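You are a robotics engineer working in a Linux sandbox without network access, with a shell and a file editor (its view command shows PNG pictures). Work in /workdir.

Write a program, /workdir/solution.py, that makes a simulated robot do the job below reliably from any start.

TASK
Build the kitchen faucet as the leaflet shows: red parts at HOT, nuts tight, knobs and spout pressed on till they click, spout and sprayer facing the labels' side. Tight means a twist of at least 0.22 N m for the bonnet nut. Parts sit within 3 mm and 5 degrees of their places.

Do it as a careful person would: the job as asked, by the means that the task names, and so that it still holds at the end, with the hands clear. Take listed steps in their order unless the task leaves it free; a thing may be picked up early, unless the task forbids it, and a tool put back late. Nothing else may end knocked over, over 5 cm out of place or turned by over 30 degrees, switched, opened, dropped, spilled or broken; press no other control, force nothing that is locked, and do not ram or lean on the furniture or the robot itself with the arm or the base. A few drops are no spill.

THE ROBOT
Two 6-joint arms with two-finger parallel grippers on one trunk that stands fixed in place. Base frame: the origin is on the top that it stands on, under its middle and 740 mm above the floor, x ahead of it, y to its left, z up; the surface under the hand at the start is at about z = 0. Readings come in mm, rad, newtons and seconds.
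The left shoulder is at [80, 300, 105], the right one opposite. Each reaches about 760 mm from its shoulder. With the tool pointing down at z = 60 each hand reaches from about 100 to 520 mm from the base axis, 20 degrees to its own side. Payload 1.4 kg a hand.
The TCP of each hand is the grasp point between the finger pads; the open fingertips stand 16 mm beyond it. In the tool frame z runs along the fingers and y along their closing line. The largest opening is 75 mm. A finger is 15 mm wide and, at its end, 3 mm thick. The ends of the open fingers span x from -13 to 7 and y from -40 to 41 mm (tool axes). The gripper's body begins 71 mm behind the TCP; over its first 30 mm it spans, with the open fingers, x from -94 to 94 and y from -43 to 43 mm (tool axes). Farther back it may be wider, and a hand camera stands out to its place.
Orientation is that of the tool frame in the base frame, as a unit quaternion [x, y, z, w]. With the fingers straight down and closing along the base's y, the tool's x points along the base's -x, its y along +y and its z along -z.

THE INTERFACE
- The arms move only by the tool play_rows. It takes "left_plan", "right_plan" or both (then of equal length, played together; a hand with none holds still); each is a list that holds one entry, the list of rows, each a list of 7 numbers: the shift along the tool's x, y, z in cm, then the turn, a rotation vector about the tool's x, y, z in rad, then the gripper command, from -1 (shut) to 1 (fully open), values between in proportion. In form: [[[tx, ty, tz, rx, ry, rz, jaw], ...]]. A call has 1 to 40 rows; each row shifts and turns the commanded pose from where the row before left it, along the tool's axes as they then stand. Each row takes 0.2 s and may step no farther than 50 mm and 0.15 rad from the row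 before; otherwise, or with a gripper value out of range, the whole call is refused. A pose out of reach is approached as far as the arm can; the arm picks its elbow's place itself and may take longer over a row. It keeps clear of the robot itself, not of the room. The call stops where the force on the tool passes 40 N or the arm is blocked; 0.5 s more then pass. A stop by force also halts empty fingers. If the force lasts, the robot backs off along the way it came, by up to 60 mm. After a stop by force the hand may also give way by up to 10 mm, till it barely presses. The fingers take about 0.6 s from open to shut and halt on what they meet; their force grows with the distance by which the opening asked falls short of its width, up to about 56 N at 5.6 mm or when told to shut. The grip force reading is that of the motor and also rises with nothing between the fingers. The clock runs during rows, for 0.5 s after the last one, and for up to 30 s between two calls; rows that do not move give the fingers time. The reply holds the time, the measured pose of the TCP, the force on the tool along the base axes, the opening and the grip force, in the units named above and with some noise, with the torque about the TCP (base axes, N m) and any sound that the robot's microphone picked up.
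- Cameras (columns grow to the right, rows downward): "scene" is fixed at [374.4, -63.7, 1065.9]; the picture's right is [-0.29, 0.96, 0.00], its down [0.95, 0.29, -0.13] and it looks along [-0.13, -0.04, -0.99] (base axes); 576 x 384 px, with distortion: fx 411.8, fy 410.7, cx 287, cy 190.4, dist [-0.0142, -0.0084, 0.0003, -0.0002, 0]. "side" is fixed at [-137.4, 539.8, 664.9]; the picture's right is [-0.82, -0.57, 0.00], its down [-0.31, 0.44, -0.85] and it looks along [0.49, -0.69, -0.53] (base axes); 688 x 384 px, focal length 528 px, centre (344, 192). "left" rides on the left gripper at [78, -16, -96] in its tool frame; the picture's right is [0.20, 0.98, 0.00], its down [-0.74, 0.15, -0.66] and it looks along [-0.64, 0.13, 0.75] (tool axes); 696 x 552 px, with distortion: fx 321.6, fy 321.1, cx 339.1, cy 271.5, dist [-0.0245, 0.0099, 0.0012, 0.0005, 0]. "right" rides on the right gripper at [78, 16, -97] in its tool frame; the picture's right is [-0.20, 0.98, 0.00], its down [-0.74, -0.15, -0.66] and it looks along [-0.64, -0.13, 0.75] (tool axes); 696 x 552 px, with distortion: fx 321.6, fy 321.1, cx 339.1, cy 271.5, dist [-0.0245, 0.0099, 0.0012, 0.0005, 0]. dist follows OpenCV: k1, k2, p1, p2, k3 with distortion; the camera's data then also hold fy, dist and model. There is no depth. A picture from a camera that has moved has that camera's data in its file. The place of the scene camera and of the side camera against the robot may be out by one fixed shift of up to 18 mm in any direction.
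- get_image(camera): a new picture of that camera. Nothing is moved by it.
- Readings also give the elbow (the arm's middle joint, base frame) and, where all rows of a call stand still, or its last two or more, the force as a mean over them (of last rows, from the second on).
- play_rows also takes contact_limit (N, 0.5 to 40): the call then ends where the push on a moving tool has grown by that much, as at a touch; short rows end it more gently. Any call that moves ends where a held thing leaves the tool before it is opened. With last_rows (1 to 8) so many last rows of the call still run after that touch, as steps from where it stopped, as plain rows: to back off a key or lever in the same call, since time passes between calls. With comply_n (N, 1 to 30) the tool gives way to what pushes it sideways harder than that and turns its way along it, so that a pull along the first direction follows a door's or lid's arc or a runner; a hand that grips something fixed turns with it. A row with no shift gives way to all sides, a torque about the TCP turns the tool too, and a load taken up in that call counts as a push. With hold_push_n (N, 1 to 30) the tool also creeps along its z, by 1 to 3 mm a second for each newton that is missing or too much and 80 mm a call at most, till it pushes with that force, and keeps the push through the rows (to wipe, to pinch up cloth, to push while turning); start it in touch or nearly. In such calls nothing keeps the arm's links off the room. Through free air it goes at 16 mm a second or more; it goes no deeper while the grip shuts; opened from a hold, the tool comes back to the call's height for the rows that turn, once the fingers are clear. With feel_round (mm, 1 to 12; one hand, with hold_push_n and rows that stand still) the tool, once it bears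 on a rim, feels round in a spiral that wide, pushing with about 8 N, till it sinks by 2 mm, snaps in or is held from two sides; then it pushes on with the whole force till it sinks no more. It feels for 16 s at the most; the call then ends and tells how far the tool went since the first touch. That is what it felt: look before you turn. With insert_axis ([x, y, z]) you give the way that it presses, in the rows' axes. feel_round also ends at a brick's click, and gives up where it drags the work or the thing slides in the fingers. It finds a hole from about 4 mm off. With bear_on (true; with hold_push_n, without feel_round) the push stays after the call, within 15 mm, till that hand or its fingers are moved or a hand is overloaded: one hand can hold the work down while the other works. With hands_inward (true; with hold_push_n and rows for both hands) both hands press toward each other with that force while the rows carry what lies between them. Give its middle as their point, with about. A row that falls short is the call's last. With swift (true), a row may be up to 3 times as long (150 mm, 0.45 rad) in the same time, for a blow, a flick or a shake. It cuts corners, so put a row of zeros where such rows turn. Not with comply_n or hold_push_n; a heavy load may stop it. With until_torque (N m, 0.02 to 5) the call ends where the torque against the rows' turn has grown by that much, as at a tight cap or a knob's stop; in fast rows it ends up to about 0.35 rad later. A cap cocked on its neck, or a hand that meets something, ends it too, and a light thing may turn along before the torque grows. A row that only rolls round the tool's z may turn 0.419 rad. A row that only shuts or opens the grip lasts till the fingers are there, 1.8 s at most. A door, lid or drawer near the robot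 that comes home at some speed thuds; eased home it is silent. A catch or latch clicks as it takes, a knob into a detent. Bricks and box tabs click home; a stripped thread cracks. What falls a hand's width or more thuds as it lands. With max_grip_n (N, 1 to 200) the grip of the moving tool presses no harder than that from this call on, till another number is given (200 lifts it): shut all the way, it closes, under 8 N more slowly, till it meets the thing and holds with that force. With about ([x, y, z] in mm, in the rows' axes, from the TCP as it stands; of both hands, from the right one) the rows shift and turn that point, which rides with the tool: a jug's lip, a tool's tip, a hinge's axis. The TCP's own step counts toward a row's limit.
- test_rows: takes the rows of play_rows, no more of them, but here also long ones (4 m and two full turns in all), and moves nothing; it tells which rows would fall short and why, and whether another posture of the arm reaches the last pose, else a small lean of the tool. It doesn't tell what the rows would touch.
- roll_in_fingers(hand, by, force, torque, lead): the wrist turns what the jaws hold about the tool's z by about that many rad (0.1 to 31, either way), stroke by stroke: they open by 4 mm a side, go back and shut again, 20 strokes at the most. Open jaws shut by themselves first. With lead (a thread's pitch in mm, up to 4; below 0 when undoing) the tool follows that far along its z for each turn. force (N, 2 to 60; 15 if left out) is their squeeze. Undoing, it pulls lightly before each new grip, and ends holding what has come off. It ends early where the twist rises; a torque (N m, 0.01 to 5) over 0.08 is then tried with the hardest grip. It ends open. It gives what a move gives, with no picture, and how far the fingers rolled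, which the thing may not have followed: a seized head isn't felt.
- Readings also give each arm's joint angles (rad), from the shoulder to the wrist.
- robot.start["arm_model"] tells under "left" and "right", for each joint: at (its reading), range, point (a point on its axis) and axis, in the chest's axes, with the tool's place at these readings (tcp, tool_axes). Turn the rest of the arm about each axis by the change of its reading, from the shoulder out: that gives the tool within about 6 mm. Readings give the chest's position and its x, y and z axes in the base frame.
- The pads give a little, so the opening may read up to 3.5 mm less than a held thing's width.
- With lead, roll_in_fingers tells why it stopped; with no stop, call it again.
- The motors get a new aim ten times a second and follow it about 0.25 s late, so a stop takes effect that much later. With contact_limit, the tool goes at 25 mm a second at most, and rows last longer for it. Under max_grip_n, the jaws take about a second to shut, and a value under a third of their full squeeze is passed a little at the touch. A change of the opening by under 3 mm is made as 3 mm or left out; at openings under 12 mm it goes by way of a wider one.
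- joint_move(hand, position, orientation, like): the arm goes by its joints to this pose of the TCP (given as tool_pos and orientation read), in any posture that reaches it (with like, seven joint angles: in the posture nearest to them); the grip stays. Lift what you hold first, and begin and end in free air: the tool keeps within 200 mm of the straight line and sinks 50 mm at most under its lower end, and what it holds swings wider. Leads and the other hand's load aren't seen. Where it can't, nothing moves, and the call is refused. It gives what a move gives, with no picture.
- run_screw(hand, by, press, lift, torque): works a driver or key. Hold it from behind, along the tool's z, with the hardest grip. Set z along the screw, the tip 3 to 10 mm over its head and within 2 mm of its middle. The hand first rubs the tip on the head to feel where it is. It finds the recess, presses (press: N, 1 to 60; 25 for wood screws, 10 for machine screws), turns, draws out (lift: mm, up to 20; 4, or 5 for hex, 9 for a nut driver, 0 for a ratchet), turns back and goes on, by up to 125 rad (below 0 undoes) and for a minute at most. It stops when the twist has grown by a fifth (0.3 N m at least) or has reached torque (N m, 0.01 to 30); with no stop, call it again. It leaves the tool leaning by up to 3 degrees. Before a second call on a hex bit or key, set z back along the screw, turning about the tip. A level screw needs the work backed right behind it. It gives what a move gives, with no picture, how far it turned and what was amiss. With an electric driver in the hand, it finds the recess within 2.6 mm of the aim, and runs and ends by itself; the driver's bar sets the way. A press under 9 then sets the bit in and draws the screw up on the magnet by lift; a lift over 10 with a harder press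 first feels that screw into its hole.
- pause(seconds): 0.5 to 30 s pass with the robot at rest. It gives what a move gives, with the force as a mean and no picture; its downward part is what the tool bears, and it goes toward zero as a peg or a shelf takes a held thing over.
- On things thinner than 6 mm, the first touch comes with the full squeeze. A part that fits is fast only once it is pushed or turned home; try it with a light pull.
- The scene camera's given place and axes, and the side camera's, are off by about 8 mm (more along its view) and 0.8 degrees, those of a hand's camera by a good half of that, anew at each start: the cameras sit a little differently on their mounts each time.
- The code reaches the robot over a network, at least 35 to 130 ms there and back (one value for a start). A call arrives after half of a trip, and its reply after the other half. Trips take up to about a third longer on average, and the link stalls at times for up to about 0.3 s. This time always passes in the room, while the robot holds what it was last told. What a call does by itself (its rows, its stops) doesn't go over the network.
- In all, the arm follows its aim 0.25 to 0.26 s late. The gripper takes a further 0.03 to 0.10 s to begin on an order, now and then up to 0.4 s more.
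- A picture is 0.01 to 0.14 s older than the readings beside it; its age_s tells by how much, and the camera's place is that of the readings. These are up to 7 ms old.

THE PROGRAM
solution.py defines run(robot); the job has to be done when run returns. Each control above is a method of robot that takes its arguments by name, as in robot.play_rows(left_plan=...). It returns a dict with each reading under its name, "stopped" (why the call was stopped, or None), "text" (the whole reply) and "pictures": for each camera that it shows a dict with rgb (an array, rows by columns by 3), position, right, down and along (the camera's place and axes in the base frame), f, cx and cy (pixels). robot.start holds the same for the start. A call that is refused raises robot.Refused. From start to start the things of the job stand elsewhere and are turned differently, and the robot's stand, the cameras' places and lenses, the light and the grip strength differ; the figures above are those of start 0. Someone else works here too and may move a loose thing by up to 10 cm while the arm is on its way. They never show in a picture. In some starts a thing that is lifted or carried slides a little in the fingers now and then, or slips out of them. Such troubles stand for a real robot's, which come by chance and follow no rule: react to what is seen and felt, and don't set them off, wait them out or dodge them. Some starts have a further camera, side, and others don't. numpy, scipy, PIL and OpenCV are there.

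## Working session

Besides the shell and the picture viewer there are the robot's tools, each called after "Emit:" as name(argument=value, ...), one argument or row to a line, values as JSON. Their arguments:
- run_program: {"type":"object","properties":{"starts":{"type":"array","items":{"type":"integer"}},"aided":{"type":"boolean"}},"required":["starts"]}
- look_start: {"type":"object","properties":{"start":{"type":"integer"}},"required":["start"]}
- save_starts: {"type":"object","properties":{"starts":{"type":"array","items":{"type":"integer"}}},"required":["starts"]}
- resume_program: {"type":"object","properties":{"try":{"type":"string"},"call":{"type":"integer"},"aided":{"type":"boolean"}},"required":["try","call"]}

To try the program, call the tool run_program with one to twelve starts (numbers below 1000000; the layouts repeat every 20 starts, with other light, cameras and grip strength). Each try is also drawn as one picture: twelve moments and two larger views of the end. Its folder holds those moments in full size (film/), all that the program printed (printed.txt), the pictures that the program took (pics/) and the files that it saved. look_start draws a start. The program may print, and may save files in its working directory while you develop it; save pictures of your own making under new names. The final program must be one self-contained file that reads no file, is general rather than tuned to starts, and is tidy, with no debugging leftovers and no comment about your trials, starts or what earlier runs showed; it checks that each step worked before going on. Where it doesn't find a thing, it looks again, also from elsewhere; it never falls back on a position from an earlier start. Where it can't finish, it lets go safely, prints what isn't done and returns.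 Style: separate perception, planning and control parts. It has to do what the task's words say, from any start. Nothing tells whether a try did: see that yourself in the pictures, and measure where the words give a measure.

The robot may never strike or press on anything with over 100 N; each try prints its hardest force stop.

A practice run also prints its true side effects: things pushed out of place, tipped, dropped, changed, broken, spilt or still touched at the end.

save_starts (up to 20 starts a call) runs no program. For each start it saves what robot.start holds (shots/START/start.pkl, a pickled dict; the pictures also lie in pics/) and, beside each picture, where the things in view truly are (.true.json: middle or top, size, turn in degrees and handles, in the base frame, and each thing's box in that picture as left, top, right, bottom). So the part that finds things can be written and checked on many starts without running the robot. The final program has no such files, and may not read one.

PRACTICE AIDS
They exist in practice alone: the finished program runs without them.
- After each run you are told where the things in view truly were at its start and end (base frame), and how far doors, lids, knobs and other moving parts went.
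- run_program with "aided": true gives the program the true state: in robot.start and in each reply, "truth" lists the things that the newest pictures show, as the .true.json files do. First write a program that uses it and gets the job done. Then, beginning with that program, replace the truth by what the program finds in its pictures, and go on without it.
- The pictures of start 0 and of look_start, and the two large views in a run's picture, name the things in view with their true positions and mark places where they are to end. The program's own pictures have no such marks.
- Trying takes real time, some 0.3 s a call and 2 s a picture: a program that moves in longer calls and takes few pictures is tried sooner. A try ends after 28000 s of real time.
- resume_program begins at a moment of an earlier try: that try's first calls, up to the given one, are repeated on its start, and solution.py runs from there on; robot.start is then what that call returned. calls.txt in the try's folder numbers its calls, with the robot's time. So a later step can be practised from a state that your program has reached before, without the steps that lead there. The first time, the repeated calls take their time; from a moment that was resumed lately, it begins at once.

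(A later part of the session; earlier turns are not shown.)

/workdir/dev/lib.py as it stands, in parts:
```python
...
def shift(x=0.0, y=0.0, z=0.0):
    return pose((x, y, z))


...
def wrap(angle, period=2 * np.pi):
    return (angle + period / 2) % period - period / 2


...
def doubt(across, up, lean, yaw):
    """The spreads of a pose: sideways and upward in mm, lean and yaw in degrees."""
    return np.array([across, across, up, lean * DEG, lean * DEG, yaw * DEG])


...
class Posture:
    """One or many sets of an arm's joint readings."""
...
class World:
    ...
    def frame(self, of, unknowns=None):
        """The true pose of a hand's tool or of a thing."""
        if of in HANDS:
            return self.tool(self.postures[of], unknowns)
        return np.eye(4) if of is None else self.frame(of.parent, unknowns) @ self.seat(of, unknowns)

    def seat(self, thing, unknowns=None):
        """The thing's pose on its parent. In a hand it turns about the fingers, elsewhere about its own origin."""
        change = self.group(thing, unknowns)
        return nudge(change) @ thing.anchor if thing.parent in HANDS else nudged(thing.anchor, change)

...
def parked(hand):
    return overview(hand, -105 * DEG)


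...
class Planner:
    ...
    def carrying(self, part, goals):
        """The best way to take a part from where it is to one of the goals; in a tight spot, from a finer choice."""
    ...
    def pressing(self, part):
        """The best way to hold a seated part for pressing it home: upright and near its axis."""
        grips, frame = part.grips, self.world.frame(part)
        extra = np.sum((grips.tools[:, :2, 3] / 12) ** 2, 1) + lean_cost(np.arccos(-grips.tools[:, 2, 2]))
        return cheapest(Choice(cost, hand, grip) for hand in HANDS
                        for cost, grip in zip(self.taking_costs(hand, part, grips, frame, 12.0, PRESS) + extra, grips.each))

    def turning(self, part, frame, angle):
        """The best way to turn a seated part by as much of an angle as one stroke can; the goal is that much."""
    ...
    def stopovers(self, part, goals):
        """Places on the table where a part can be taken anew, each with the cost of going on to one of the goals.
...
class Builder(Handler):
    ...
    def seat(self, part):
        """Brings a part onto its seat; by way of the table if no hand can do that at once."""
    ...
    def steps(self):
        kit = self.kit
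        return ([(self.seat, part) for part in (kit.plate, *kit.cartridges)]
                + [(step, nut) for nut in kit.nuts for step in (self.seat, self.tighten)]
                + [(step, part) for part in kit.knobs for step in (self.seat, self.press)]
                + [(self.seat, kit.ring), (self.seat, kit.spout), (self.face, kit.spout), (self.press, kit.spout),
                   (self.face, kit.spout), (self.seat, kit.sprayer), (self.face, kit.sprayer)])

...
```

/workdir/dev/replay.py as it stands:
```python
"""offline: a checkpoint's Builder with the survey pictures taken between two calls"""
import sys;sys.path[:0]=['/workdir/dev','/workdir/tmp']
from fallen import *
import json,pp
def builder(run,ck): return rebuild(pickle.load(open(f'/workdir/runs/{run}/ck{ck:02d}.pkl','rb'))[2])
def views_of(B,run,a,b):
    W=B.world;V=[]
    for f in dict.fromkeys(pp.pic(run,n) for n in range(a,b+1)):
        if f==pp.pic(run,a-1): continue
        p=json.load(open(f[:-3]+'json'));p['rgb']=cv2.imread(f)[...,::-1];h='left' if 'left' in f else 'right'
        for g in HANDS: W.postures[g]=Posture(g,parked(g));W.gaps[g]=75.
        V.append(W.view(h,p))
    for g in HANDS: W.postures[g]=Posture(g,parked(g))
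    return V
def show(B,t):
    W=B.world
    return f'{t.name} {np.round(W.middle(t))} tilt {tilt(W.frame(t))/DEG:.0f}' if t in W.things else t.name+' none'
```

```bash
cd /workdir && cat > tmp/b1.py <<'E'
import sys;sys.path[:0]=['/workdir/dev']
from replay import *
import time,glob
runs=sys.argv[1:]
for run in runs:
    try: B=builder(run,1)
    except Exception as e: print(run,'ERR',repr(e));continue
    W,P,K=B.world,B.planner,B.kit
    for g in HANDS: W.postures[g]=Posture(g,parked(g));W.gaps[g]=75.
    out=[];t0=time.time()
    for step,part in B.steps()[1:]:
        if part not in W.things: out.append(part.name+' missing');continue
        n=step.__name__
        if n=='seat':
            goals=Goals(K.body,part.seat@part.turns)
            if not part.stands: goals=Goals(K.body,part.seat@ALL_TURNS,(YAWS>0)+0.3*np.abs(wrap(YAWS)))
            c=P.carrying(part,goals);s='%.1f%s'%(c.cost,(c.hand or '-')[0])
            if c.cost>=5:
                so=P.stopovers(part,goals)
                s+='/%.1f'%(P.carrying(part,so).cost if len(so.frames) else np.inf)
            W.put(part,part.seat,doubt(.4,1,.5,1.5),K.body)
        elif n=='press': c=P.pressing(part);s='%.1f%s'%(c.cost,(c.hand or '-')[0])
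        elif n=='tighten':
            c=P.turning(part,W.frame(K.body)@part.seat@shift(z=-4.2),-210*DEG);s='%.1f%s %d'%(c.cost,(c.hand or '-')[0],(c.goal or 0)/DEG)
        else: continue
        out.append(f'{n[0]}{part.name.split()[-1][:4]} {s}')
    print(run,'%.0fs'%(time.time()-t0),' | '.join(out),flush=True)
E
export OMP_NUM_THREADS=1
(python3 tmp/b1.py 041_start520 045_start601 041_start522 045_start603 045_start604 041_start525 045_start606 033_start7 045_start608 044_start529 > tmp/b1a.txt 2>&1 &
python3 tmp/b1.py 044_start530 038_start411 031_start12 036_start113 038_start414 038_start415 038_start416 037_start317 038_start418 045_start619 > tmp/b1b.txt 2>&1; wait); cat tmp/b1a.txt tmp/b1b.txt
```

```text
041_start520 2s scart 0.8r | scart 0.6r | snut 1.5r | tnut 1.6r -210 | snut 1.3r | tnut 2.7r -120 | sknob 1.8r | pknob 0.3r | sknob 0.7r | pknob 0.3r | sring 1.5r | sspou 1.0r | pspou 0.6r | sspra 2.0r
045_start601 2s scart 0.6r | scart 1.1r | snut 1.3r | tnut 1.6r -195 | snut 1.5r | tnut 3.5r -90 | sknob 0.7r | pknob 0.3r | sknob 1.3r | pknob 0.4r | sring 1.6r | sspou 1.0r | pspou 0.6r | sspra 2.0r
041_start522 2s scart 0.6r | scart 1.4r | snut 1.3l | tnut 1.8l -180 | snut 1.6r | tnut 2.6r -150 | sknob 0.6l | pknob 0.3l | sknob 1.4l | pknob 0.4r | sring 1.4r | sspou 3.7r | pspou 0.7r | sspra 0.3r
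045_start603 2s scart 0.5l | scart 1.5r | snut 1.3l | tnut 1.5l -210 | snut 1.3r | tnut 2.4r -135 | sknob 1.0l | pknob 0.2l | sknob 0.9l | pknob 0.3r | sring 1.7r | sspou 3.8r | pspou 0.9r | sspra 1.5r
045_start604 2s scart 0.6l | scart 1.5r | snut 1.3l | tnut 1.6l -195 | snut 1.3r | tnut 1.8r -165 | sknob 0.6l | pknob 0.2l | sknob 1.1l | pknob 0.3r | sring 1.4r | sspou 3.7r | pspou 1.0r | sspra 0.6r
041_start525 2s scart 0.6l | scart 0.6r | snut 1.3l | tnut 2.1r -135 | snut 1.3r | tnut 1.7r -180 | sknob 0.7l | pknob 0.4l | sknob 0.6r | pknob 0.3r | sring 1.6r | sspou 1.8r | pspou 0.7r | sspra 0.3r
045_start606 2s scart 0.6r | scart 1.8r | snut 1.7r | tnut 3.8r -75 | snut 1.4l | tnut 1.8l -210 | sknob 0.7l | pknob 0.4l | sknob 1.8l | pknob 0.6r | sring 1.7r | sspou 1.1r | pspou 0.7r | sspra 1.1r
033_start7 2s scart 2.2r | scart 2.0r | snut 1.6r | tnut 4.4r -60 | snut 1.3r | tnut 1.6r -210 | sknob 0.6r | pknob 0.3r | sknob 0.9r | pknob 0.5r | sring 1.4r | sspou 0.7r | pspou 0.5r | sspra 0.9r
045_start608 2s scart 1.2l | scart 1.2r | snut 1.3r | tnut 2.0r -165 | snut 1.3l | tnut 1.5l -210 | sknob 0.6l | pknob 0.2l | sknob 1.1l | pknob 0.2r | sring 1.5r | sspou 2.1r | pspou 1.1l | sspra 0.6r
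044_start529 2s scart 0.6r | scart 1.7r | snut 1.3l | tnut 1.8l -180 | snut 1.8r | tnut 4.7r -60 | sknob 0.6l | pknob 0.4l | sknob 1.6l | pknob 0.6r | sring 1.7r | sspou 2.7r | pspou 0.7r | sspra 0.7r
044_start530 3s scart 0.5r | scart 2.0r | snut 1.3r | tnut 1.5r -210 | snut 1.3r | tnut 1.7r -180 | sknob 0.7l | pknob 0.2r | sknob 0.7r | pknob 0.2r | sring 2.1r | sspou 2.0r | pspou 0.6r | sspra 2.2r
038_start411 2s scart 0.6l | scart 1.4l | snut 1.3l | tnut 1.6l -210 | snut 1.3r | tnut 3.8l -75 | sknob 2.5l | pknob 0.2l | sknob 1.1l | pknob 0.3r | sring 1.5r | sspou 3.6r | pspou 0.9r | sspra 2.2r
031_start12 2s scart 1.6l | scart 2.2l | snut 2.2r | tnut 3.6l -105 | snut 1.7l | tnut 1.5l -210 | sknob 0.6l | pknob 0.2l | sknob 0.9l | pknob 0.3r | sring 1.5r | sspou 2.5r | pspou 1.1l | sspra 1.9r
036_start113 ERR FileNotFoundError(2, 'No such file or directory')
038_start414 2s scart 0.6l | scart 1.4r | snut 1.4r | tnut 3.3r -90 | snut 1.3l | tnut 1.9l -180 | sknob 0.8l | pknob 0.4l | sknob 1.2r | pknob 0.3r | sring 1.6r | sspou 1.8r | pspou 0.7r | sspra 0.3r
038_start415 2s scart 0.8r | scart 0.5r | snut 1.3r | tnut 1.7r -180 | snut 1.2l | tnut 1.5l -210 | sknob 0.6l | pknob 0.2l | sknob 1.1l | pknob 0.2r | sring 1.5r | sspou 1.8r | pspou 0.7r | sspra 1.1r
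038_start416 2s scart 0.6l | scart 1.3r | snut 1.3l | tnut 1.9l -165 | snut 1.4r | tnut 2.8r -120 | sknob 0.7l | pknob 0.4l | sknob 1.2l | pknob 0.3r | sring 1.4r | sspou 3.6r | pspou 0.9r | sspra 0.3r
037_start317 2s scart 2.2r | scart 1.1r | snut 1.4l | tnut 1.7l -210 | snut 1.3r | tnut 3.6r -90 | sknob 0.8l | pknob 0.3l | sknob 1.4l | pknob 0.3r | sring 1.4r | sspou 0.8r | pspou 0.9r | side sprayer missing | side sprayer missing
038_start418 2s scart 0.6l | scart 1.3l | snut 1.3r | tnut 1.5r -210 | snut 1.3l | tnut 1.6l -210 | sknob 0.6l | pknob 0.3l | sknob 1.1l | pknob 0.3r | sring 1.4r | sspou 3.7r | pspou 0.9r | sspra 2.0r
045_start619 6s scart 0.5r | scart 0.7r | snut 1.3r | tnut 1.6r -210 | snut 1.4r | tnut 2.3r -150 | sknob 0.8r | pknob 0.3r | sknob 1.1r | pknob 0.6r | sring 10.0r/10.7 | sspou 1.0r | pspou 0.6r | sspra 1.0r
```

```bash
cd /workdir && ./lg 045_start601 0 200 | head -90
```

```text
0 STEP 0 seat deck plate
33 find deck plate 0.41 [278.1 -322.1 12.2] tilt 0 9s
41 felt [-0.4 -0.2 0.6] [0.0 -0.2 -0.1] F [0.6, -1.0, 0.3]
41 reached deck plate right cost 1.8 pitch 10 head -97 lean 10 [-0.0 23.8 21.5] goal None miss [-0.4 -0.2 0.6]
42 !! seat deck plate: the jaws missed the deck plate
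87 felt [-0.2 0.7 -0.2] [0.3 0.0 0.0] F [-1.1, 1.1, 0.8]
87 reached deck plate right cost 1.7 pitch 20 head 82 lean 20 [0.0 27.3 21.8] goal None miss [-0.2 0.7 -0.2]
88 gap 53.0 57.6
88 way_out [-8.7 5.0 0.0]
94 tight r [14, 29, -2] spout@11
95 >> row 6 (right): the force on the tool passed its limit at 40 N (the readings are from after the stop)
95 !! seat deck plate: row 6 (right): the force on the tool passed its limit at 40 N (the readings are from after the stop)
134 find deck plate 0.7 [282.9 -219.9 12.2] tilt 0 9s
137 find deck plate 0.69 [282.7 -219.7 12.2] tilt 0 8s
142 find deck plate 0.67 [282.9 -219.7 12.2] tilt 0 10s
153 felt [-1.1 0.0 -1.0] [-0.0 0.2 -0.1] F [-0.8, 0.5, 0.1]
153 reached deck plate right cost 1.6 pitch 20 head 78 lean 20 [0.0 27.3 21.8] goal None miss [-1.1 0.0 -1.0]
154 gap 53.3 57.7
154 way_out [-17.3 -10.0 0.0]
178 felt [-0.9 3.1 4.4] [1.8 -0.2 -0.2] F [-1.6, -0.1, 2.6]
179 entered deck plate [0.3 -2.7 2.4] -> [0.0 -0.3 2.5]
180 >> row 17 (right): the torque grew by the amount asked
180 stroke 18 rows -> False turned -0.0 F [0.5, -0.1, 1.7] T [-0.18, 0.0, 0.03] gap 53.3
181 felt [0.2 -0.8 2.6] [0.3 -0.4 -0.2] F [1.1, 1.9, 1.5]
182 entered deck plate [-0.6 0.3 1.0] -> [-0.2 0.0 0.9]
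182 down deck plate [374.5 -196.3 44.7] tilt 0 is 0 pitch 46
188 left deck plate [0.2 0.4 0.2 -0.2]
188 STEP 1 seat red cartridge
195 felt [0.3 -0.3 -1.0] [0.2 -0.1 -0.1] F [-0.1, 0.4, 1.7]
195 reached red cartridge right cost 0.4 pitch 20 head 4 lean 20 [-2.3 0.0 49.8] goal None miss [0.3 -0.3 -1.0]
196 gap 10.5 57.4
```

```bash
cd /workdir && awk -F'[][ ]' '$2<=100' runs/045_start601/log.txt | cut -c1-260 | head -70; ls runs/045_start601/o00*.jpg | head -20
```

```text
[0 0s] STEP 0 seat deck plate
[33 54s]   find deck plate 0.41 [278.1 -322.1 12.2] tilt 0 9s
[33 54s] stock body [374.3 -196.6] -0 | red knob [449.9 -19.8] -0 | blue knob [529.7 82.5] -0 | bonnet nut [168.3 -44.9] 0 | bonnet nut [191.1 -114.1] 0 | holder [387.6 -459.5] 108 | spout [439.9 -442.1] -72 | deck plate [279.9 -321.9] 172 | red cartridge [227
[33 54s]   route r [40, 40, 18]
[36 90s]    see r body 0.82/0.4 1.0mm 0.2d; holder 0.91/0.2 0.9mm 0.0d; spout ring 0.72/0.7 0.2mm 0.0d; deck plate 0.43/0.7 0.5mm 0.7d; deck plate 0.43/0.7 0.6mm 0.7d
[36 90s]   route r [15]
[39 94s]    see r body 0.82/0.3 0.9mm 0.3d; spout ring 0.81/0.6 0.2mm 0.0d; deck plate 0.44/0.7 0.1mm 0.2d; deck plate 0.44/0.7 0.2mm 0.3d
[40 97s]   settled x1 [-0.9 -0.4 -1.3] [0.1 0.1 -0.2]
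[41 98s]   felt [-0.4 -0.2 0.6] [0.0 -0.2 -0.1] F [0.6, -1.0, 0.3]
[41 98s]  reached deck plate right cost 1.8 pitch 10 head -97 lean 10 [-0.0 23.8 21.5] goal None miss [-0.4 -0.2 0.6]
[42 100s] !! seat deck plate: the jaws missed the deck plate
[43 100s]   bear 0 moved [0.6 0.1 -0.1] [-0.0 -0.0 -0.1] F [0.2, -0.6, 1.1] T [0.0, -0.01, -0.04]
[44 101s]   bear 0 moved [-0.1 -0.3 0.1] [-0.0 0.0 -0.0] F [-0.4, -0.4, 0.5] T [-0.01, 0.04, -0.04]
[47 104s]   route r [22, 33]
[64 128s]   route l [40]
[78 152s] stock body [374.2 -196.7] -0 | red knob [450.5 -20.1] -0 | blue knob [530.1 82.5] -0 | bonnet nut [169.1 -44.9] -0 | bonnet nut [192.1 -114.3] 0 | holder [388.2 -459.1] 108 | spout [440.5 -441.2] -71 | deck plate [279.5 -321.3] 172 | red cartridge [2
[78 152s]   route r [40, 40, 19]
[82 172s]    see r body 0.80/0.8 3.1mm 0.4d; deck plate 0.60/0.8 0.5mm 0.1d; deck plate 0.62/0.8 1.1mm 0.3d
[82 172s]   route r [15]
[85 175s]    see r body 0.77/0.7 0.9mm 0.1d; deck plate 0.57/0.9 0.1mm 0.1d; deck plate 0.58/0.9 0.1mm 0.2d
[86 178s]   settled x1 [1.0 -0.1 -0.1] [0.0 0.0 -0.1]
[87 179s]   felt [-0.2 0.7 -0.2] [0.3 0.0 0.0] F [-1.1, 1.1, 0.8]
[87 179s]  reached deck plate right cost 1.7 pitch 20 head 82 lean 20 [0.0 27.3 21.8] goal None miss [-0.2 0.7 -0.2]
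[88 181s]   gap 53.0 57.6
[88 181s]   way_out [-8.7 5.0 0.0]
[90 183s]   bear 0 moved [0.1 -1.6 0.1] [-0.0 -0.1 -0.4] F [0.8, -0.5, 0.5] T [0.06, 0.27, -0.05]
[92 185s]   bear 0 moved [1.0 -0.6 0.1] [-0.3 -0.1 -0.2] F [-2.5, -0.4, -1.4] T [0.04, -0.03, -0.05]
[94 187s]    see r deck plate 0.60/0.8 0.9mm 2.6d; deck plate 0.60/0.8 2.1mm 2.7d; body 0.72/0.6 2.5mm 0.3d
[94 187s]   tight r [14, 29, -2] spout@11
[95 190s]   >> stopped in row 6 (right hand): the force on the tool passed its limit at 40 N (the readings are from after the stop); the commanded pose is now the measured one
[95 190s] !! seat deck plate: stopped in row 6 (right hand): the force on the tool passed its limit at 40 N (the readings are from after the stop); the commanded pose is now the measured one
[96 190s]   bear 0 moved [0.7 -1.3 -0.3] [-0.1 0.0 -0.4] F [0.0, -1.3, -1.5] T [0.01, -0.01, -0.02]
[97 191s]   bear 0 moved [-1.6 0.4 0.4] [0.2 0.3 0.2] F [-1.0, 0.2, -0.7] T [0.02, 0.02, -0.02]
runs/045_start601/o0036.jpg
runs/045_start601/o0039.jpg
runs/045_start601/o0082.jpg
runs/045_start601/o0085.jpg
runs/045_start601/o0094.jpg
```

```bash
cd /workdir && cat src/34_world.py src/36_find.py | head -650
```

```text
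# ======================================================================================
# Perception: where the hands, the cameras and the things truly are
# ======================================================================================

def doubt(across, up, lean, yaw):
    """The spreads of a pose: sideways and upward in mm, lean and yaw in degrees."""
    return np.array([across, across, up, lean * DEG, lean * DEG, yaw * DEG])


def read_joints(reply, hand):
    """The joint readings, with the left arm's mirrored back, and refined by the finer reading of the tool's place."""
    joints = np.array(reply[hand + "_joint angles"], float)[[0, 1, 3, 4, 5, 6]]
    if hand == "left":
        joints = joints * [-1, 1, 1, 1, -1, -1] + [0, 0, 0, 0, np.pi, 0]
    places = tool_pose(hand, joints + np.vstack([np.zeros(6), 1e-4 * np.eye(6)]))[:, :3, 3]
    slopes = (places[1:] - places[0]) / 1e-4
    return joints + slopes @ np.linalg.solve(slopes.T @ slopes + 1e4 * np.eye(3), reply[hand + "_tool_pos"] - places[0])


class Posture:
    """One or many sets of an arm's joint readings."""

    def __init__(self, hand, joints):
        self.hand, self.joints, self.levers = hand, joints, levers(hand, joints)


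class Thing:
    """A rigid thing. Its anchor is its pose on its parent: the base (None), a hand, or another thing."""
    SIZE_DOUBT = 0.001

    def __init__(self, name, shape, symmetry=2 * np.pi):
        self.name, self.shape, self.symmetry, self.parent, self.anchor = name, shape, symmetry, None, None
        self.spots = {colour: scattered(shape.skin(3.0, colour), 150) for colour in shape.colours if colour != "chrome"}
        self.points = scattered(shape.skin(3.0), int(min(40 + shape.radius, 200)))

    def period(self, rest):
        """The turn on the table after which it looks the same in a rest; 0 if it is round."""
        return self.symmetry if rest in (UPRIGHT, UPSIDE_DOWN) else 2 * np.pi

    def lies_alike(self, a, b):
        """Whether it fills the same space, the same way up, at two poses."""
        return a[:3, 2] @ b[:3, 2] > 0.95 and self.shape.distance(carry(inverse(a) @ b, self.points)).max() < 7


Fit = namedtuple("Fit", "support likeness share")


class World:
    """The best knowledge of every pose, with the errors of the arms' readings and of the cameras' places."""
    OFFSETS, SAG = np.array([0.6, 0.7, 1.1, 1.8, 1.5, 3.0]) * DEG, np.array([0, 1, 1, 1, 1, 0]) * 0.5 * DEG
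    PLAY = np.array([0.14, 0.06, 0.06, 0.09, 0.1, 0.1]) * DEG
    TINT_BINS = np.arange(0.04, 0.3, 0.01), np.arange(0.14, 0.38, 0.01)

    def __init__(self, start):
        self.belief, self.things, self.clutter = Belief(), [], None
        self.postures, self.gaps, self.looked_from, self.stated, self.table_tints = {}, {}, {}, {}, {}
        self.read(start)
        for hand in HANDS:
            self.belief.restart((hand, "joints"), np.r_[self.OFFSETS, self.SAG / 2 + 1e-6], np.r_[np.zeros(6), self.SAG])
            self.belief.restart((hand, "base"), doubt(15, 8, 0.35, 0.01), [0, 0, 0, 0, -0.75 * DEG, 0])
            self.belief.restart((hand, "play"), self.PLAY)
            self.belief.restart((hand, "camera"), doubt(5, 5, 0.35, 0.35))
            self.stated[hand] = inverse(tool_pose(hand, self.joints(hand))) @ stated_pose(start["pictures"][hand])
            self.looked_from[hand], self.table_tints[hand] = self.postures[hand], 0
        for hand in HANDS:
            self.belief.learn(lambda x: self.frame(hand, x)[:3, 3], start[hand + "_tool_pos"], 2.0)

    def read(self, reply):
        for hand in HANDS:
            self.postures[hand], self.gaps[hand] = Posture(hand, read_joints(reply, hand)), reply[hand + "_finger_gap"]

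    def joints(self, hand):
        return self.postures[hand].joints

    def group(self, key, unknowns=None):
        return (self.belief.mean if unknowns is None else unknowns)[self.belief.slots[key]]

    def play_kept(self, posture):
        """The share of each joint's play, as last seen, that still holds in this posture."""
        moved = posture.joints - self.looked_from[posture.hand].joints
        return np.exp(-(moved / 0.005) ** 2 - np.linalg.norm(moved, axis=-1, keepdims=True) / 0.4)

    def joint_errors(self, posture, unknowns=None):
        errors, play = self.group((posture.hand, "joints"), unknowns), self.group((posture.hand, "play"), unknowns)
        return errors[:6] + errors[6:] * posture.levers + self.play_kept(posture) * play

    def footing(self, hand, unknowns=None):
        """How the whole arm is displaced from where its readings have it."""
        return nudged(pose(SHOULDER[hand]), self.group((hand, "base"), unknowns)) @ pose(-SHOULDER[hand])

    def tool(self, posture, unknowns=None):
        """The tool's true pose at one or many sets of readings."""
        joints = posture.joints + self.joint_errors(posture, unknowns)
        return self.footing(posture.hand, unknowns) @ tool_pose(posture.hand, joints)

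    def balls(self, posture, gap):
        """The true centres, and the radii, of the balls that fill an arm at one or many sets of readings."""
        centres, radii = arm_balls(posture.hand, posture.joints + self.joint_errors(posture), gap)
        return carry(self.footing(posture.hand), centres), radii

    def readings_for(self, hand, tool):
        """The joint readings at one or many true poses of the tool."""
        joints = joints_for(hand, inverse(self.footing(hand)) @ tool)
        return joints - self.joint_errors(Posture(hand, joints - self.joint_errors(Posture(hand, joints))))

    def frame(self, of, unknowns=None):
        """The true pose of a hand's tool or of a thing."""
        if of in HANDS:
            return self.tool(self.postures[of], unknowns)
        return np.eye(4) if of is None else self.frame(of.parent, unknowns) @ self.seat(of, unknowns)

    def seat(self, thing, unknowns=None):
        """The thing's pose on its parent. In a hand it turns about the fingers, elsewhere about its own origin."""
        change = self.group(thing, unknowns)
        return nudge(change) @ thing.anchor if thing.parent in HANDS else nudged(thing.anchor, change)

    def mount(self, hand, unknowns=None):
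        return nudged(CAMERA_MOUNT[hand], self.group((hand, "camera"), unknowns))

    def camera(self, posture, unknowns=None):
        return self.tool(posture, unknowns) @ self.mount(posture.hand, unknowns)

    def middle(self, thing):
        return carry(self.frame(thing), thing.shape.middle)

    def keys(self, of):
        if of in HANDS:
            return [(of, "base"), (of, "joints"), (of, "play")]
        return [of] + self.keys(of.parent) if of else []

    def put(self, thing, frame, spread, parent=None):
        """Starts afresh with a thing at a pose on a parent."""
        thing.parent, thing.anchor = parent, frame
        self.belief.restart(thing, spread)
        self.belief.restart((thing, "size"), [thing.SIZE_DOUBT])
        if thing not in self.things:
            self.things.append(thing)

    def state(self):
        return self.belief.mean.copy(), self.belief.covariance.copy(), dict(self.looked_from)

    def restore(self, state):
        self.belief.mean, self.belief.covariance = (np.pad(part, (0, len(self.belief.mean) - len(part))) for part in state[:2])
        self.looked_from = dict(state[2])

    def forget(self, thing):
        self.things = [other for other in self.things if thing not in self.keys(other)]

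    def held_by(self, hand):
        return next((thing for thing in self.things if thing.parent == hand), None)

    def view(self, hand, picture):
        """Makes a view of a new picture, with the robot's own gripper masked and its colours sorted."""
        self.postures[hand] = Posture(hand, joints_for(hand, stated_pose(picture) @ inverse(self.stated[hand])))
        view = View(picture, self.postures[hand], self.camera(self.postures[hand]))
        for piece in gripper_pieces(hand, self.gaps[hand]):
            view.cover(view.clear, carry(self.frame(hand), piece), 3)
        for other in HANDS:
            centres, radii = self.balls(self.postures[other], self.gaps[other])
            thick = radii > (35 if other == hand else 10)
            for centre, radius in zip(centres[thick], radii[thick]):
                view.cover(view.clear, centre + (radius + 10) * BALL, 1)
        tint = tints(view.rgb)
        maps = colour_maps(tint - self.table_tint(view, tint).astype(np.float32), ramp(view.rgb.max(2), 235, 250))
        view.colours = {colour: (255 * likeness + 0.5).astype(np.uint8) for colour, likeness in maps.items()}
        return view

    def table_tint(self, view, tint):
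        """The commonest wood-like tint on the table, over all of this camera's pictures."""
        local = carry(inverse(view.camera), lattice([np.arange(40.0, 560, 8), np.arange(-600.0, 400, 8), [0.0]]))
        pixels = view.pixels(local[local[:, 2] > 50])
        found = sample(tint, pixels[view.shows(pixels)])
        counts = np.histogram2d(found[:, 0], found[:, 1], self.TINT_BINS)[0]
        self.table_tints[view.posture.hand] += ndimage.gaussian_filter(counts, 1.5)
        peak = np.unravel_index(self.table_tints[view.posture.hand].argmax(), counts.shape)
        hue = np.array([bins[k] + 0.005 for bins, k in zip(self.TINT_BINS, peak)])
        wood = found[np.linalg.norm(found[:, :2] - hue, axis=1) < 0.05]
        return np.r_[hue, np.median(wood[:, 2]) if len(wood) > 40 else np.median(tint[..., 2]) + 0.2]

    def unexplained(self, view, colours=None):
        """A mask of the view's pixels that show neither the robot nor a known thing, or none of these colours on it."""
        mask = view.clear.copy()
        for shape, frame in [(STAND, np.eye(4))] + [(thing.shape, self.frame(thing)) for thing in self.things]:
            for colour, piece in shape.pieces:
                if colours is None or colour in colours:
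                    view.cover(mask, carry(frame, piece), 2)
        return mask

    def attend(self, view):
        """Turns to a view: the joints' play there is only partly what it was in the view before."""
        hand = view.posture.hand
        if self.looked_from[hand] is not view.posture:
            kept = self.play_kept(view.posture)
            self.belief.loosen((hand, "play"), self.PLAY * np.sqrt(1.02 - kept ** 2), kept)
            self.belief.loosen((hand, "joints"), np.r_[self.OFFSETS, self.SAG] * 0.01)
            self.looked_from[hand] = view.posture

    def visible(self, view, thing, points, unknowns):
        """Which of the thing's points nothing else hides."""
        camera = self.camera(view.posture, unknowns)
        places = carry(self.frame(thing, unknowns), points)
        local = carry(inverse(camera), places)
        keep = (local[:, 2] > 20) & view.shows(view.pixels(local))
        for other in self.things:
            if other is not thing and keep.any():
                inward = inverse(self.frame(other, unknowns))
                keep[keep] = ~other.shape.hides(carry(inward, places[keep]), carry(inward, camera[:3, 3]), 0.8)
        return keep

    def sight(self, view, thing):
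        """The share of a thing that a view should show."""
        return self.visible(view, thing, thing.points[:30], self.belief.mean).mean()

    def outline(self, view, thing, unknowns):
        """The edges that a thing should show. It may look a little larger or smaller than it is, as if nearer or farther."""
        def to_camera(x):
            frame = inverse(self.camera(view.posture, x)) @ self.frame(thing, x)
            return pose(self.group((thing, "size"), x) * carry(frame, thing.shape.middle)) @ frame

        hand, eye = view.posture.hand, inverse(to_camera(unknowns))[:3, 3]
        spacing = max(1.2, 3 * np.linalg.norm(eye - thing.shape.middle) / view.focal[0])
        points, directions = thing.shape.edges(eye, spacing)
        keep = self.visible(view, thing, points, unknowns)
        if keep.sum() < 12:
            return None
        keys = {(hand, "camera"), (thing, "size")} | set(self.keys(hand)) ^ set(self.keys(thing))
        return Outline(view, points[keep], directions[keep], to_camera, unknowns, self.belief.columns(keys), keep.mean())

    def spots(self, view, thing, unknowns):
        """Points of each colour that show on the thing."""
        eye, found = carry(inverse(self.frame(thing, unknowns)), self.camera(view.posture, unknowns)[:3, 3]), {}
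        for colour, points in thing.spots.items():
            points = points[thing.shape.distance(points + 3 * unit(eye - points)) > 1.2]
            points = points[~thing.shape.hides(points, eye)]
            points = points[self.visible(view, thing, points, unknowns)]
            if len(points) > 3:
                found[colour] = points[::-(-len(points) // 40)]
        return found

    def best_fit(self, outline, spots, tries):
        """Searches the outline's range of doubt and fits it at the likeliest places; gives the best unknowns."""
        fits = [self.belief.fit([outline], (4, 2.5), guess)[0] for guess in self.belief.guesses(outline, spots, tries)]
        fits.append(self.belief.fit([outline], (2,))[0])
        return max(fits, key=lambda x: outline.support(x) + 0.5 * overall(outline.likeness(x, spots)))

    def measure(self, view, thing, least=0.45, tries=3):
        """Fits a thing to a view, and learns from that if at least so much of its outline is there."""
        self.attend(view)
        outline = self.outline(view, thing, self.belief.mean)
        if outline is None:
            return Fit(0.0, {}, 0.0)
        spots = self.spots(view, thing, self.belief.mean)
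        unknowns = self.best_fit(outline, spots, tries)
        outline = self.outline(view, thing, unknowns) or outline
        unknowns, covariance = self.belief.fit([outline], (3, 2), unknowns)
        fit = Fit(outline.support(unknowns), outline.likeness(unknowns, spots), outline.share)
        if fit.support >= least:
            self.belief.mean, self.belief.covariance = unknowns, covariance
        return fit

    def follow(self, view, thing, spreads):
        """Measures a thing with more and more doubt added, and keeps the best fit. Tells whether that is a fair one;
        where the colours agree, fainter edges will do."""
        before, best, state = self.state(), 0.0, None
        for number, spread in enumerate(spreads):
            if number < 2 or best < 0.6:
                self.restore(before)
                self.belief.loosen(thing, spread)
                fit = self.measure(view, thing, 0.0, 4)
                support = fit.support - number * max(0.05, 0.03 / (fit.share + 0.01))
                support += 0.1 * ramp(min(fit.likeness.values(), default=0.0), 0.4, 0.7)
                if support > best:
                    best, state = support, self.state()
        self.restore(state if best > 0.4 else before)
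        return best > 0.4

    def better_yaw(self, view, thing):
        """Tries all yaws of a thing whose yaw shows only in small features. Tells whether another one was taken."""
< truncated lines 281-385 >
..., world, views, thing):
        self.thing, self.random, shape = thing, np.random.default_rng(0), thing.shape
        grid, skin = lattice([np.arange(a - 9, b + 9, 2.0) for a, b in zip(*shape.box)]), shape.skin(3.0)
        depths = {colour: shape.distance(grid, 12.0, colour) for colour in shape.colours}
        self.cores = {colour: scattered(grid[depth < 0.6 * max(depth.min(), -9)], 16)
                      for colour, depth in depths.items() if depth.min() < 0.4 * np.min(list(depths.values()))}
        self.main = min(depths, key=lambda colour: depths[colour].sum())
        self.air = scattered(grid[np.abs(shape.distance(grid) - 8) < 1], 50)
        self.outward = unit(self.air - skin[cKDTree(skin).query(self.air)[1]])
        self.cells = lattice([TopMap.PLACES[:, 0, 0], TopMap.PLACES[0, :, 1], self.LEVELS]).astype(np.float32)
        free = np.ones(len(self.cells), bool)
        for other in world.things:
            free &= other.shape.distance(carry(inverse(world.frame(other)), self.cells), 3) > 1
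        self.volumes, inner = {}, slice(TopMap.BORDER, -TopMap.BORDER)
        for colour in self.cores:
            top = TopMap(world, views, self.GREYS if colour in self.GREYS else (None, colour))
            volume = np.dstack([top.layer(colour, level)[inner, inner] for level in self.LEVELS])
            self.volumes[colour] = volume * free.reshape(volume.shape)

    def likeness(self, colour, places):
        index = (places - self.cells[0]) / [TopMap.CELL, TopMap.CELL, self.LEVELS[1]]
        return ndimage.map_coordinates(self.volumes[colour], np.moveaxis(index, -1, 0), order=0)

    def merits(self, frames):
        beside = (1 - (frames[:, 2, :3] @ self.outward.T) ** 2) ** 2 + 1e-6
        total = np.log(np.average(1.1 - self.likeness(self.main, carry(frames, self.air)), 1, beside))
        for colour, points in self.cores.items():
            total += (1 + (colour == self.main)) * np.log(self.likeness(colour, carry(frames, points)).mean(1) + 0.05)
        return total - 10 * (frames[:, 2, 2] < np.cos(self.thing.most_tilt))

    def turned(self, rotations, points, places=None):
        """Poses that turn each about one of the points, and take that to a place."""
        pivots, rotations = self.random.choice(points, len(rotations)), rotations.as_matrix()
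        return pose_array((pivots if places is None else places) - np.einsum("nij,nj->ni", rotations, pivots), rotations)

    def candidates(self, allowed, count):
        shape, random, cores, frames = self.thing.shape, self.random, np.vstack(list(self.cores.values())), []
        for colour, points in self.cores.items():
            odds = (self.volumes[colour] * allowed[..., None]).ravel() ** 4
            places = random.choice(self.cells, 30000, p=odds / odds.sum())
            frames.append(self.turned(Rotation.random(len(places), random), points, places))
        frames = np.vstack(frames)
        marks = scattered(cores, 3) if self.thing.symmetry else shape.middle + 15 * np.array([-UP, UP])
        for size in np.geomspace(20, 3, 9):
            frames = frames[np.argsort(-self.merits(frames))]
            first = np.unique(np.round(carry(frames, marks) / 24), axis=0, return_index=True)[1]
            best = frames[np.sort(first)[:int(100 * size)]]
            turns = Rotation.from_rotvec(random.normal(0, size / (shape.radius + 20), (16 * len(best), 3)))
            shaken = np.repeat(best, 16, 0) @ self.turned(turns, cores)
            shaken[:, :3, 3] += random.normal(0, size / 4, (len(shaken), 3))
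            frames = np.vstack([best, shaken])
        places = carry(frames, marks).reshape(len(frames), -1)
        return frames[spread_out(places, self.merits(frames), max(12, shape.radius / 4), count)]


class Clutter:
    """Whatever else is in the way: the space that views show, but never as bare table or as a known thing."""
    LAYER = 12.0
    HEIGHTS = np.arange(LAYER / 2, 330, LAYER)

    def __init__(self, top, world):
        filled = []
        for height in self.HEIGHTS:
            likeness, shown = (np.array(part) for part in zip(*top.samples("bare", height)))
            filled.append(np.any(shown & (likeness < 0.3), 0) & ~np.any(shown & (likeness > 0.7), 0))
        filled = ndimage.grey_closing(ndimage.grey_opening(np.dstack(filled), (3, 3, 1)), (5, 5, 1))
        cells = np.argwhere(filled)
        places = np.c_[TopMap.PLACES[cells[:, 0], cells[:, 1]], self.HEIGHTS[cells[:, 2]]]
        for shape, frame in [(STAND, np.eye(4))] + [(thing.shape, world.frame(thing)) for thing in world.things]:
            filled[tuple(cells[shape.distance(carry(inverse(frame), places), 10) < 10].T)] = False
        filled[..., 2:] = np.logical_and.accumulate(filled[..., 2:], 2)
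        inside = ndimage.distance_transform_edt(ndimage.binary_fill_holes(filled[..., 2]), TopMap.CELL)
        likely = filled & (self.HEIGHTS < 70 + 1.4 * np.maximum(inside[..., None] - 45, 0))
        self.fields = [self.field(part) for part in (filled, likely)]

    def field(self, filled):
        """Each cell's distance from the filled ones."""
        level = [cv2.distanceTransform(np.uint8(~layer), cv2.DIST_L2, cv2.DIST_MASK_PRECISE) for layer in np.moveaxis(filled, 2, 0)]
        level = (TopMap.CELL * np.minimum(np.dstack(level), 200)) ** 2
        return np.sqrt(np.dstack([np.min(level + np.float32(self.HEIGHTS - height) ** 2, 2) for height in self.HEIGHTS]))

    def distances(self, points):
        """The distances from all that may be filled, and from what likely is: wide things alone are taken as tall."""
        index = (points - np.r_[TopMap.CORNER, self.HEIGHTS[0]]) / [TopMap.CELL, TopMap.CELL, self.LAYER]
        return [ndimage.map_coordinates(field, np.moveaxis(index, -1, 0), order=1, mode="nearest") - TopMap.CELL / 2
                for field in self.fields]


class Trial:
    """A guess at a thing's pose, and what has come of fitting it to views. A round one's ends differ most end on."""

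    def __init__(self, world, thing, frame, spread, parent, views):
        self.world, self.thing, self.frame, self.spread, self.parent, self.fits = world, thing, frame, spread, parent, []
        world.put(thing, frame, spread, parent)
        eyes = np.array([view.camera[:3, 3] for view in views]) - world.middle(thing)
        worth = np.array([world.sight(view, thing) ** 2 for view in views]) / np.linalg.norm(eyes, axis=1)
        if not thing.symmetry and not upright(world.frame(thing)):
            worth[np.argmax(worth * (unit(eyes) @ world.frame(thing)[:3, 2]))] *= 3
        self.views = [views[k] for k in np.argsort(worth)[::-1] if worth[k] > 0]
        self.state = world.state()

    def adopt(self):
        self.world.put(self.thing, self.frame, self.spread, self.parent)
        self.world.restore(self.state)

    def advance(self):
        if len(self.fits) < len(self.views):
            self.adopt()
            self.fits.append(self.world.measure(self.views[len(self.fits)], self.thing, 0.4, 2))
            self.state = self.world.state()

    def merit(self):
        """Edges count in all views; each colour in its best one, since glare washes them out."""
        support, share, likeness = *np.reshape([(fit.support, fit.share) for fit in self.fits], (-1, 2)).T, {}
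        for fit in self.fits:
            for colour, value in fit.likeness.items():
                likeness[colour] = max(value, likeness.get(colour, 0.0))
        seen = ramp(share.max(initial=0), 0, 0.5)
        return (share ** 2 @ support + 0.04) / (share @ share + 0.2) * np.sqrt(seen * overall(likeness))


Guesses = namedtuple("Guesses", "frames spread odds", defaults=(1.0,))


def locate(world, thing, groups, views, least, parent=None):
    """Puts a thing at the guess that fits the views best; each group drops its worse ones view by view. Gives the merit."""
    before, merit, best = world.state(), 0.0, None
    for frames, spread, odds in groups:
        trials = [Trial(world, thing, frame, spread, parent, views) for frame in frames]
        for keep in (len(trials), len(trials) // 4 + 5, 3, 2):
            trials = trials[:keep]
            for trial in trials:
                trial.advance()
            trials.sort(key=Trial.merit, reverse=True)
        if trials and odds * trials[0].merit() > max(merit, least):
            merit, best = odds * trials[0].merit(), trials[0]
        world.restore(before)
    world.forget(thing)
    if best:
        best.adopt()
    return merit


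class Finder:
    """Finds the kit's things in the views of a survey. A part in doubt may have fallen since it was last seen."""
    LEAST = 0.33

    def __init__(self, world, kit):
        self.world, self.kit, self.last, self.doubted = world, kit, {}, set()
        reach = np.min([np.linalg.norm(TopMap.PLACES - SHOULDER[hand][:2], axis=2) for hand in HANDS], 0)
        self.allowed = (reach < 680) & (TopMap.PLACES[..., 0] > -10)

    def holes(self):
        """The poses of a thing that stands in a free hole of the holder."""
        if self.kit.holder not in self.world.things:
            return []
        taken = [self.world.frame(thing)[:2, 3] for thing in self.world.things if thing is not self.kit.holder and thing.parent is None]
        frames = [self.world.frame(self.kit.holder) @ shift(y=y, z=HOLDER_FLOOR) for y in (-HOLDER_HOLE, HOLDER_HOLE)]
        return [frame for frame in frames if all(np.linalg.norm(frame[:2, 3] - place) > 25 for place in taken)]

    def find_body(self, views):
        """Until the body has been seen, the two arms' views don't agree: each arm tries by itself."""
        world, body, before, found = self.world, self.kit.body, self.world.state(), []
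        for hand in HANDS:
            own = [view for view in views if view.posture.hand == hand]
            frames = TopMap(world, own).candidates(body, UPRIGHT, self.allowed, 3)
            frames += [frame @ shift(y=2 * BODY.middle[1]) @ spin(z=np.pi) for frame in frames]
            if merit := locate(world, body, [Guesses(frames, doubt(15, 0.05, 0.05, 4))], own, self.LEAST):
                found.append((merit, world.frame(body)))
            world.restore(before)
            world.forget(body)
        if found:
            world.put(body, max(found, key=lambda pair: pair[0])[1], doubt(8, 0.05, 0.05, 2))

    def calibrate(self, views):
        """Fits the body in one arm's views, beginning with each of the best, and keeps what suits them all most."""
        world, body, before, results = self.world, self.kit.body, self.world.state(), []
        views = sorted((view for view in views if world.sight(view, body) > 0.3), key=lambda view: -world.sight(view, body))
        for first in range(min(len(views), 3)):
            world.restore(before)
            fits = [world.measure(view, body, 0.52, 6) for view in views[first:] + views[:first]]
            results.append((sum(fit.support * fit.share for fit in fits), world.state()))
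        world.restore(max(results, key=lambda pair: pair[0], default=(0, before))[1])

    def standing(self, thing, top):
        """Guesses at a thing that stands upright: where its colours show, or in the holder."""
        kit = self.kit
        count = 0 if thing is kit.spout else 14 if thing in (kit.plate, kit.ring) else 5
        frames = top.candidates(thing, UPRIGHT, self.allowed, count)
        if thing not in (kit.spout, kit.sprayer):
            return Guesses(frames, doubt(6, 0.05, 0.05, 30 if thing in kit.cartridges else 5))
        frames = [frame @ spin(z=yaw) for frame in frames + self.holes() for yaw in YAWS[::6]]
        return Guesses(frames, doubt(4, 1, 1.2, 8) if thing is kit.spout else doubt(5, 0.5, 0.05, 25), self.odds(thing))

    def odds(self, thing):
        """The spout's chrome shows weak edges; less will do while it is known to stand in the holder."""
        return 1.4 if thing is self.kit.spout and thing not in self.doubted else 1.0

    def fallen(self, part, top):
        """Guesses at a part that has fallen: in its rests on the table or higher up, as it last was, and leaning anyhow."""
        def lying(rest, count, floor):
            frames = top.candidates(part, rest, near, count, floor)
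            end_for_end = pose(2 * part.shape.middle[2] * UP) @ spin(x=np.pi)
            return frames + [frame @ end_for_end for frame in frames if rest == ON_SIDE and not part.symmetry]

        near = self.allowed * np.exp(-np.sum((TopMap.PLACES - self.last[part][:2, 3]) ** 2, 2) / 450 ** 2)
        groups = [Guesses(lying(rest, 6, 0), doubt(6, 0.3, 0.5, 12)) for rest in part.rests]
        higher = [frame for rest in part.rests for floor in (24, 48, 72) for frame in lying(rest, 3, floor)]
        leaning = [self.last[part], *Tumble(self.world, top.views, part).candidates(near, 30)]
        return groups + [Guesses(higher, doubt(6, 8, 1, 12), 0.85), Guesses(leaning, doubt(5, 6, 7, 7), 0.85)]

    def find(self, thing, views):
        self.world.forget(thing)
        top = TopMap(self.world, views)
        groups = [self.standing(thing, top)] + (self.fallen(thing, top) if thing in self.doubted else [])
        return locate(self.world, thing, groups, views, self.LEAST)

    def lose(self, thing):
        """Forgets a thing's pose but for where to look for it."""
        if thing in self.world.things:
            self.last[thing] = self.world.frame(thing)
            self.world.forget(thing)

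    def take_stock(self, views):
        """Finds the body, once, and anew all that lies loose: first where it was, then elsewhere."""
        world, kit = self.world, self.kit
        order = [*kit.knobs, *kit.nuts, kit.holder, kit.spout, kit.plate, *kit.cartridges, kit.sprayer, kit.ring]
        for thing in order:
            if thing.parent is None or thing in self.doubted:
                self.lose(thing)
        if kit.body not in world.things:
            self.find_body(views)
        for hand in HANDS if kit.body in world.things else ():
            self.calibrate([view for view in views if view.posture.hand == hand])
        for thing in order:
            if thing not in world.things and thing in self.last and thing not in self.doubted:
                guess = Guesses([self.last[thing]], doubt(4, 0.3, 0.3, 5), self.odds(thing))
                if not locate(world, thing, [guess], views, self.LEAST) and thing in kit.parts:
                    self.doubted.add(thing)
        for thing in order:
            if thing not in world.things:
                self.find(thing, views)
        if all(nut in world.things and nut.parent is None for nut in kit.nuts):
            seats = sorted((nut.seat for nut in kit.nuts), key=lambda seat: seat[1, 3])
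            for nut, seat in zip(sorted(kit.nuts, key=lambda nut: world.frame(nut)[1, 3]), seats):
                nut.seat = seat
        self.map_clutter(views)

    def map_clutter(self, views):
        self.world.clutter = Clutter(TopMap(self.world, views), self.world)
```

```bash
cd /workdir && ./crop 2 0.7 0 0 1392 1104 045_start601 36 39 85 94
```

```text
(no output)
```

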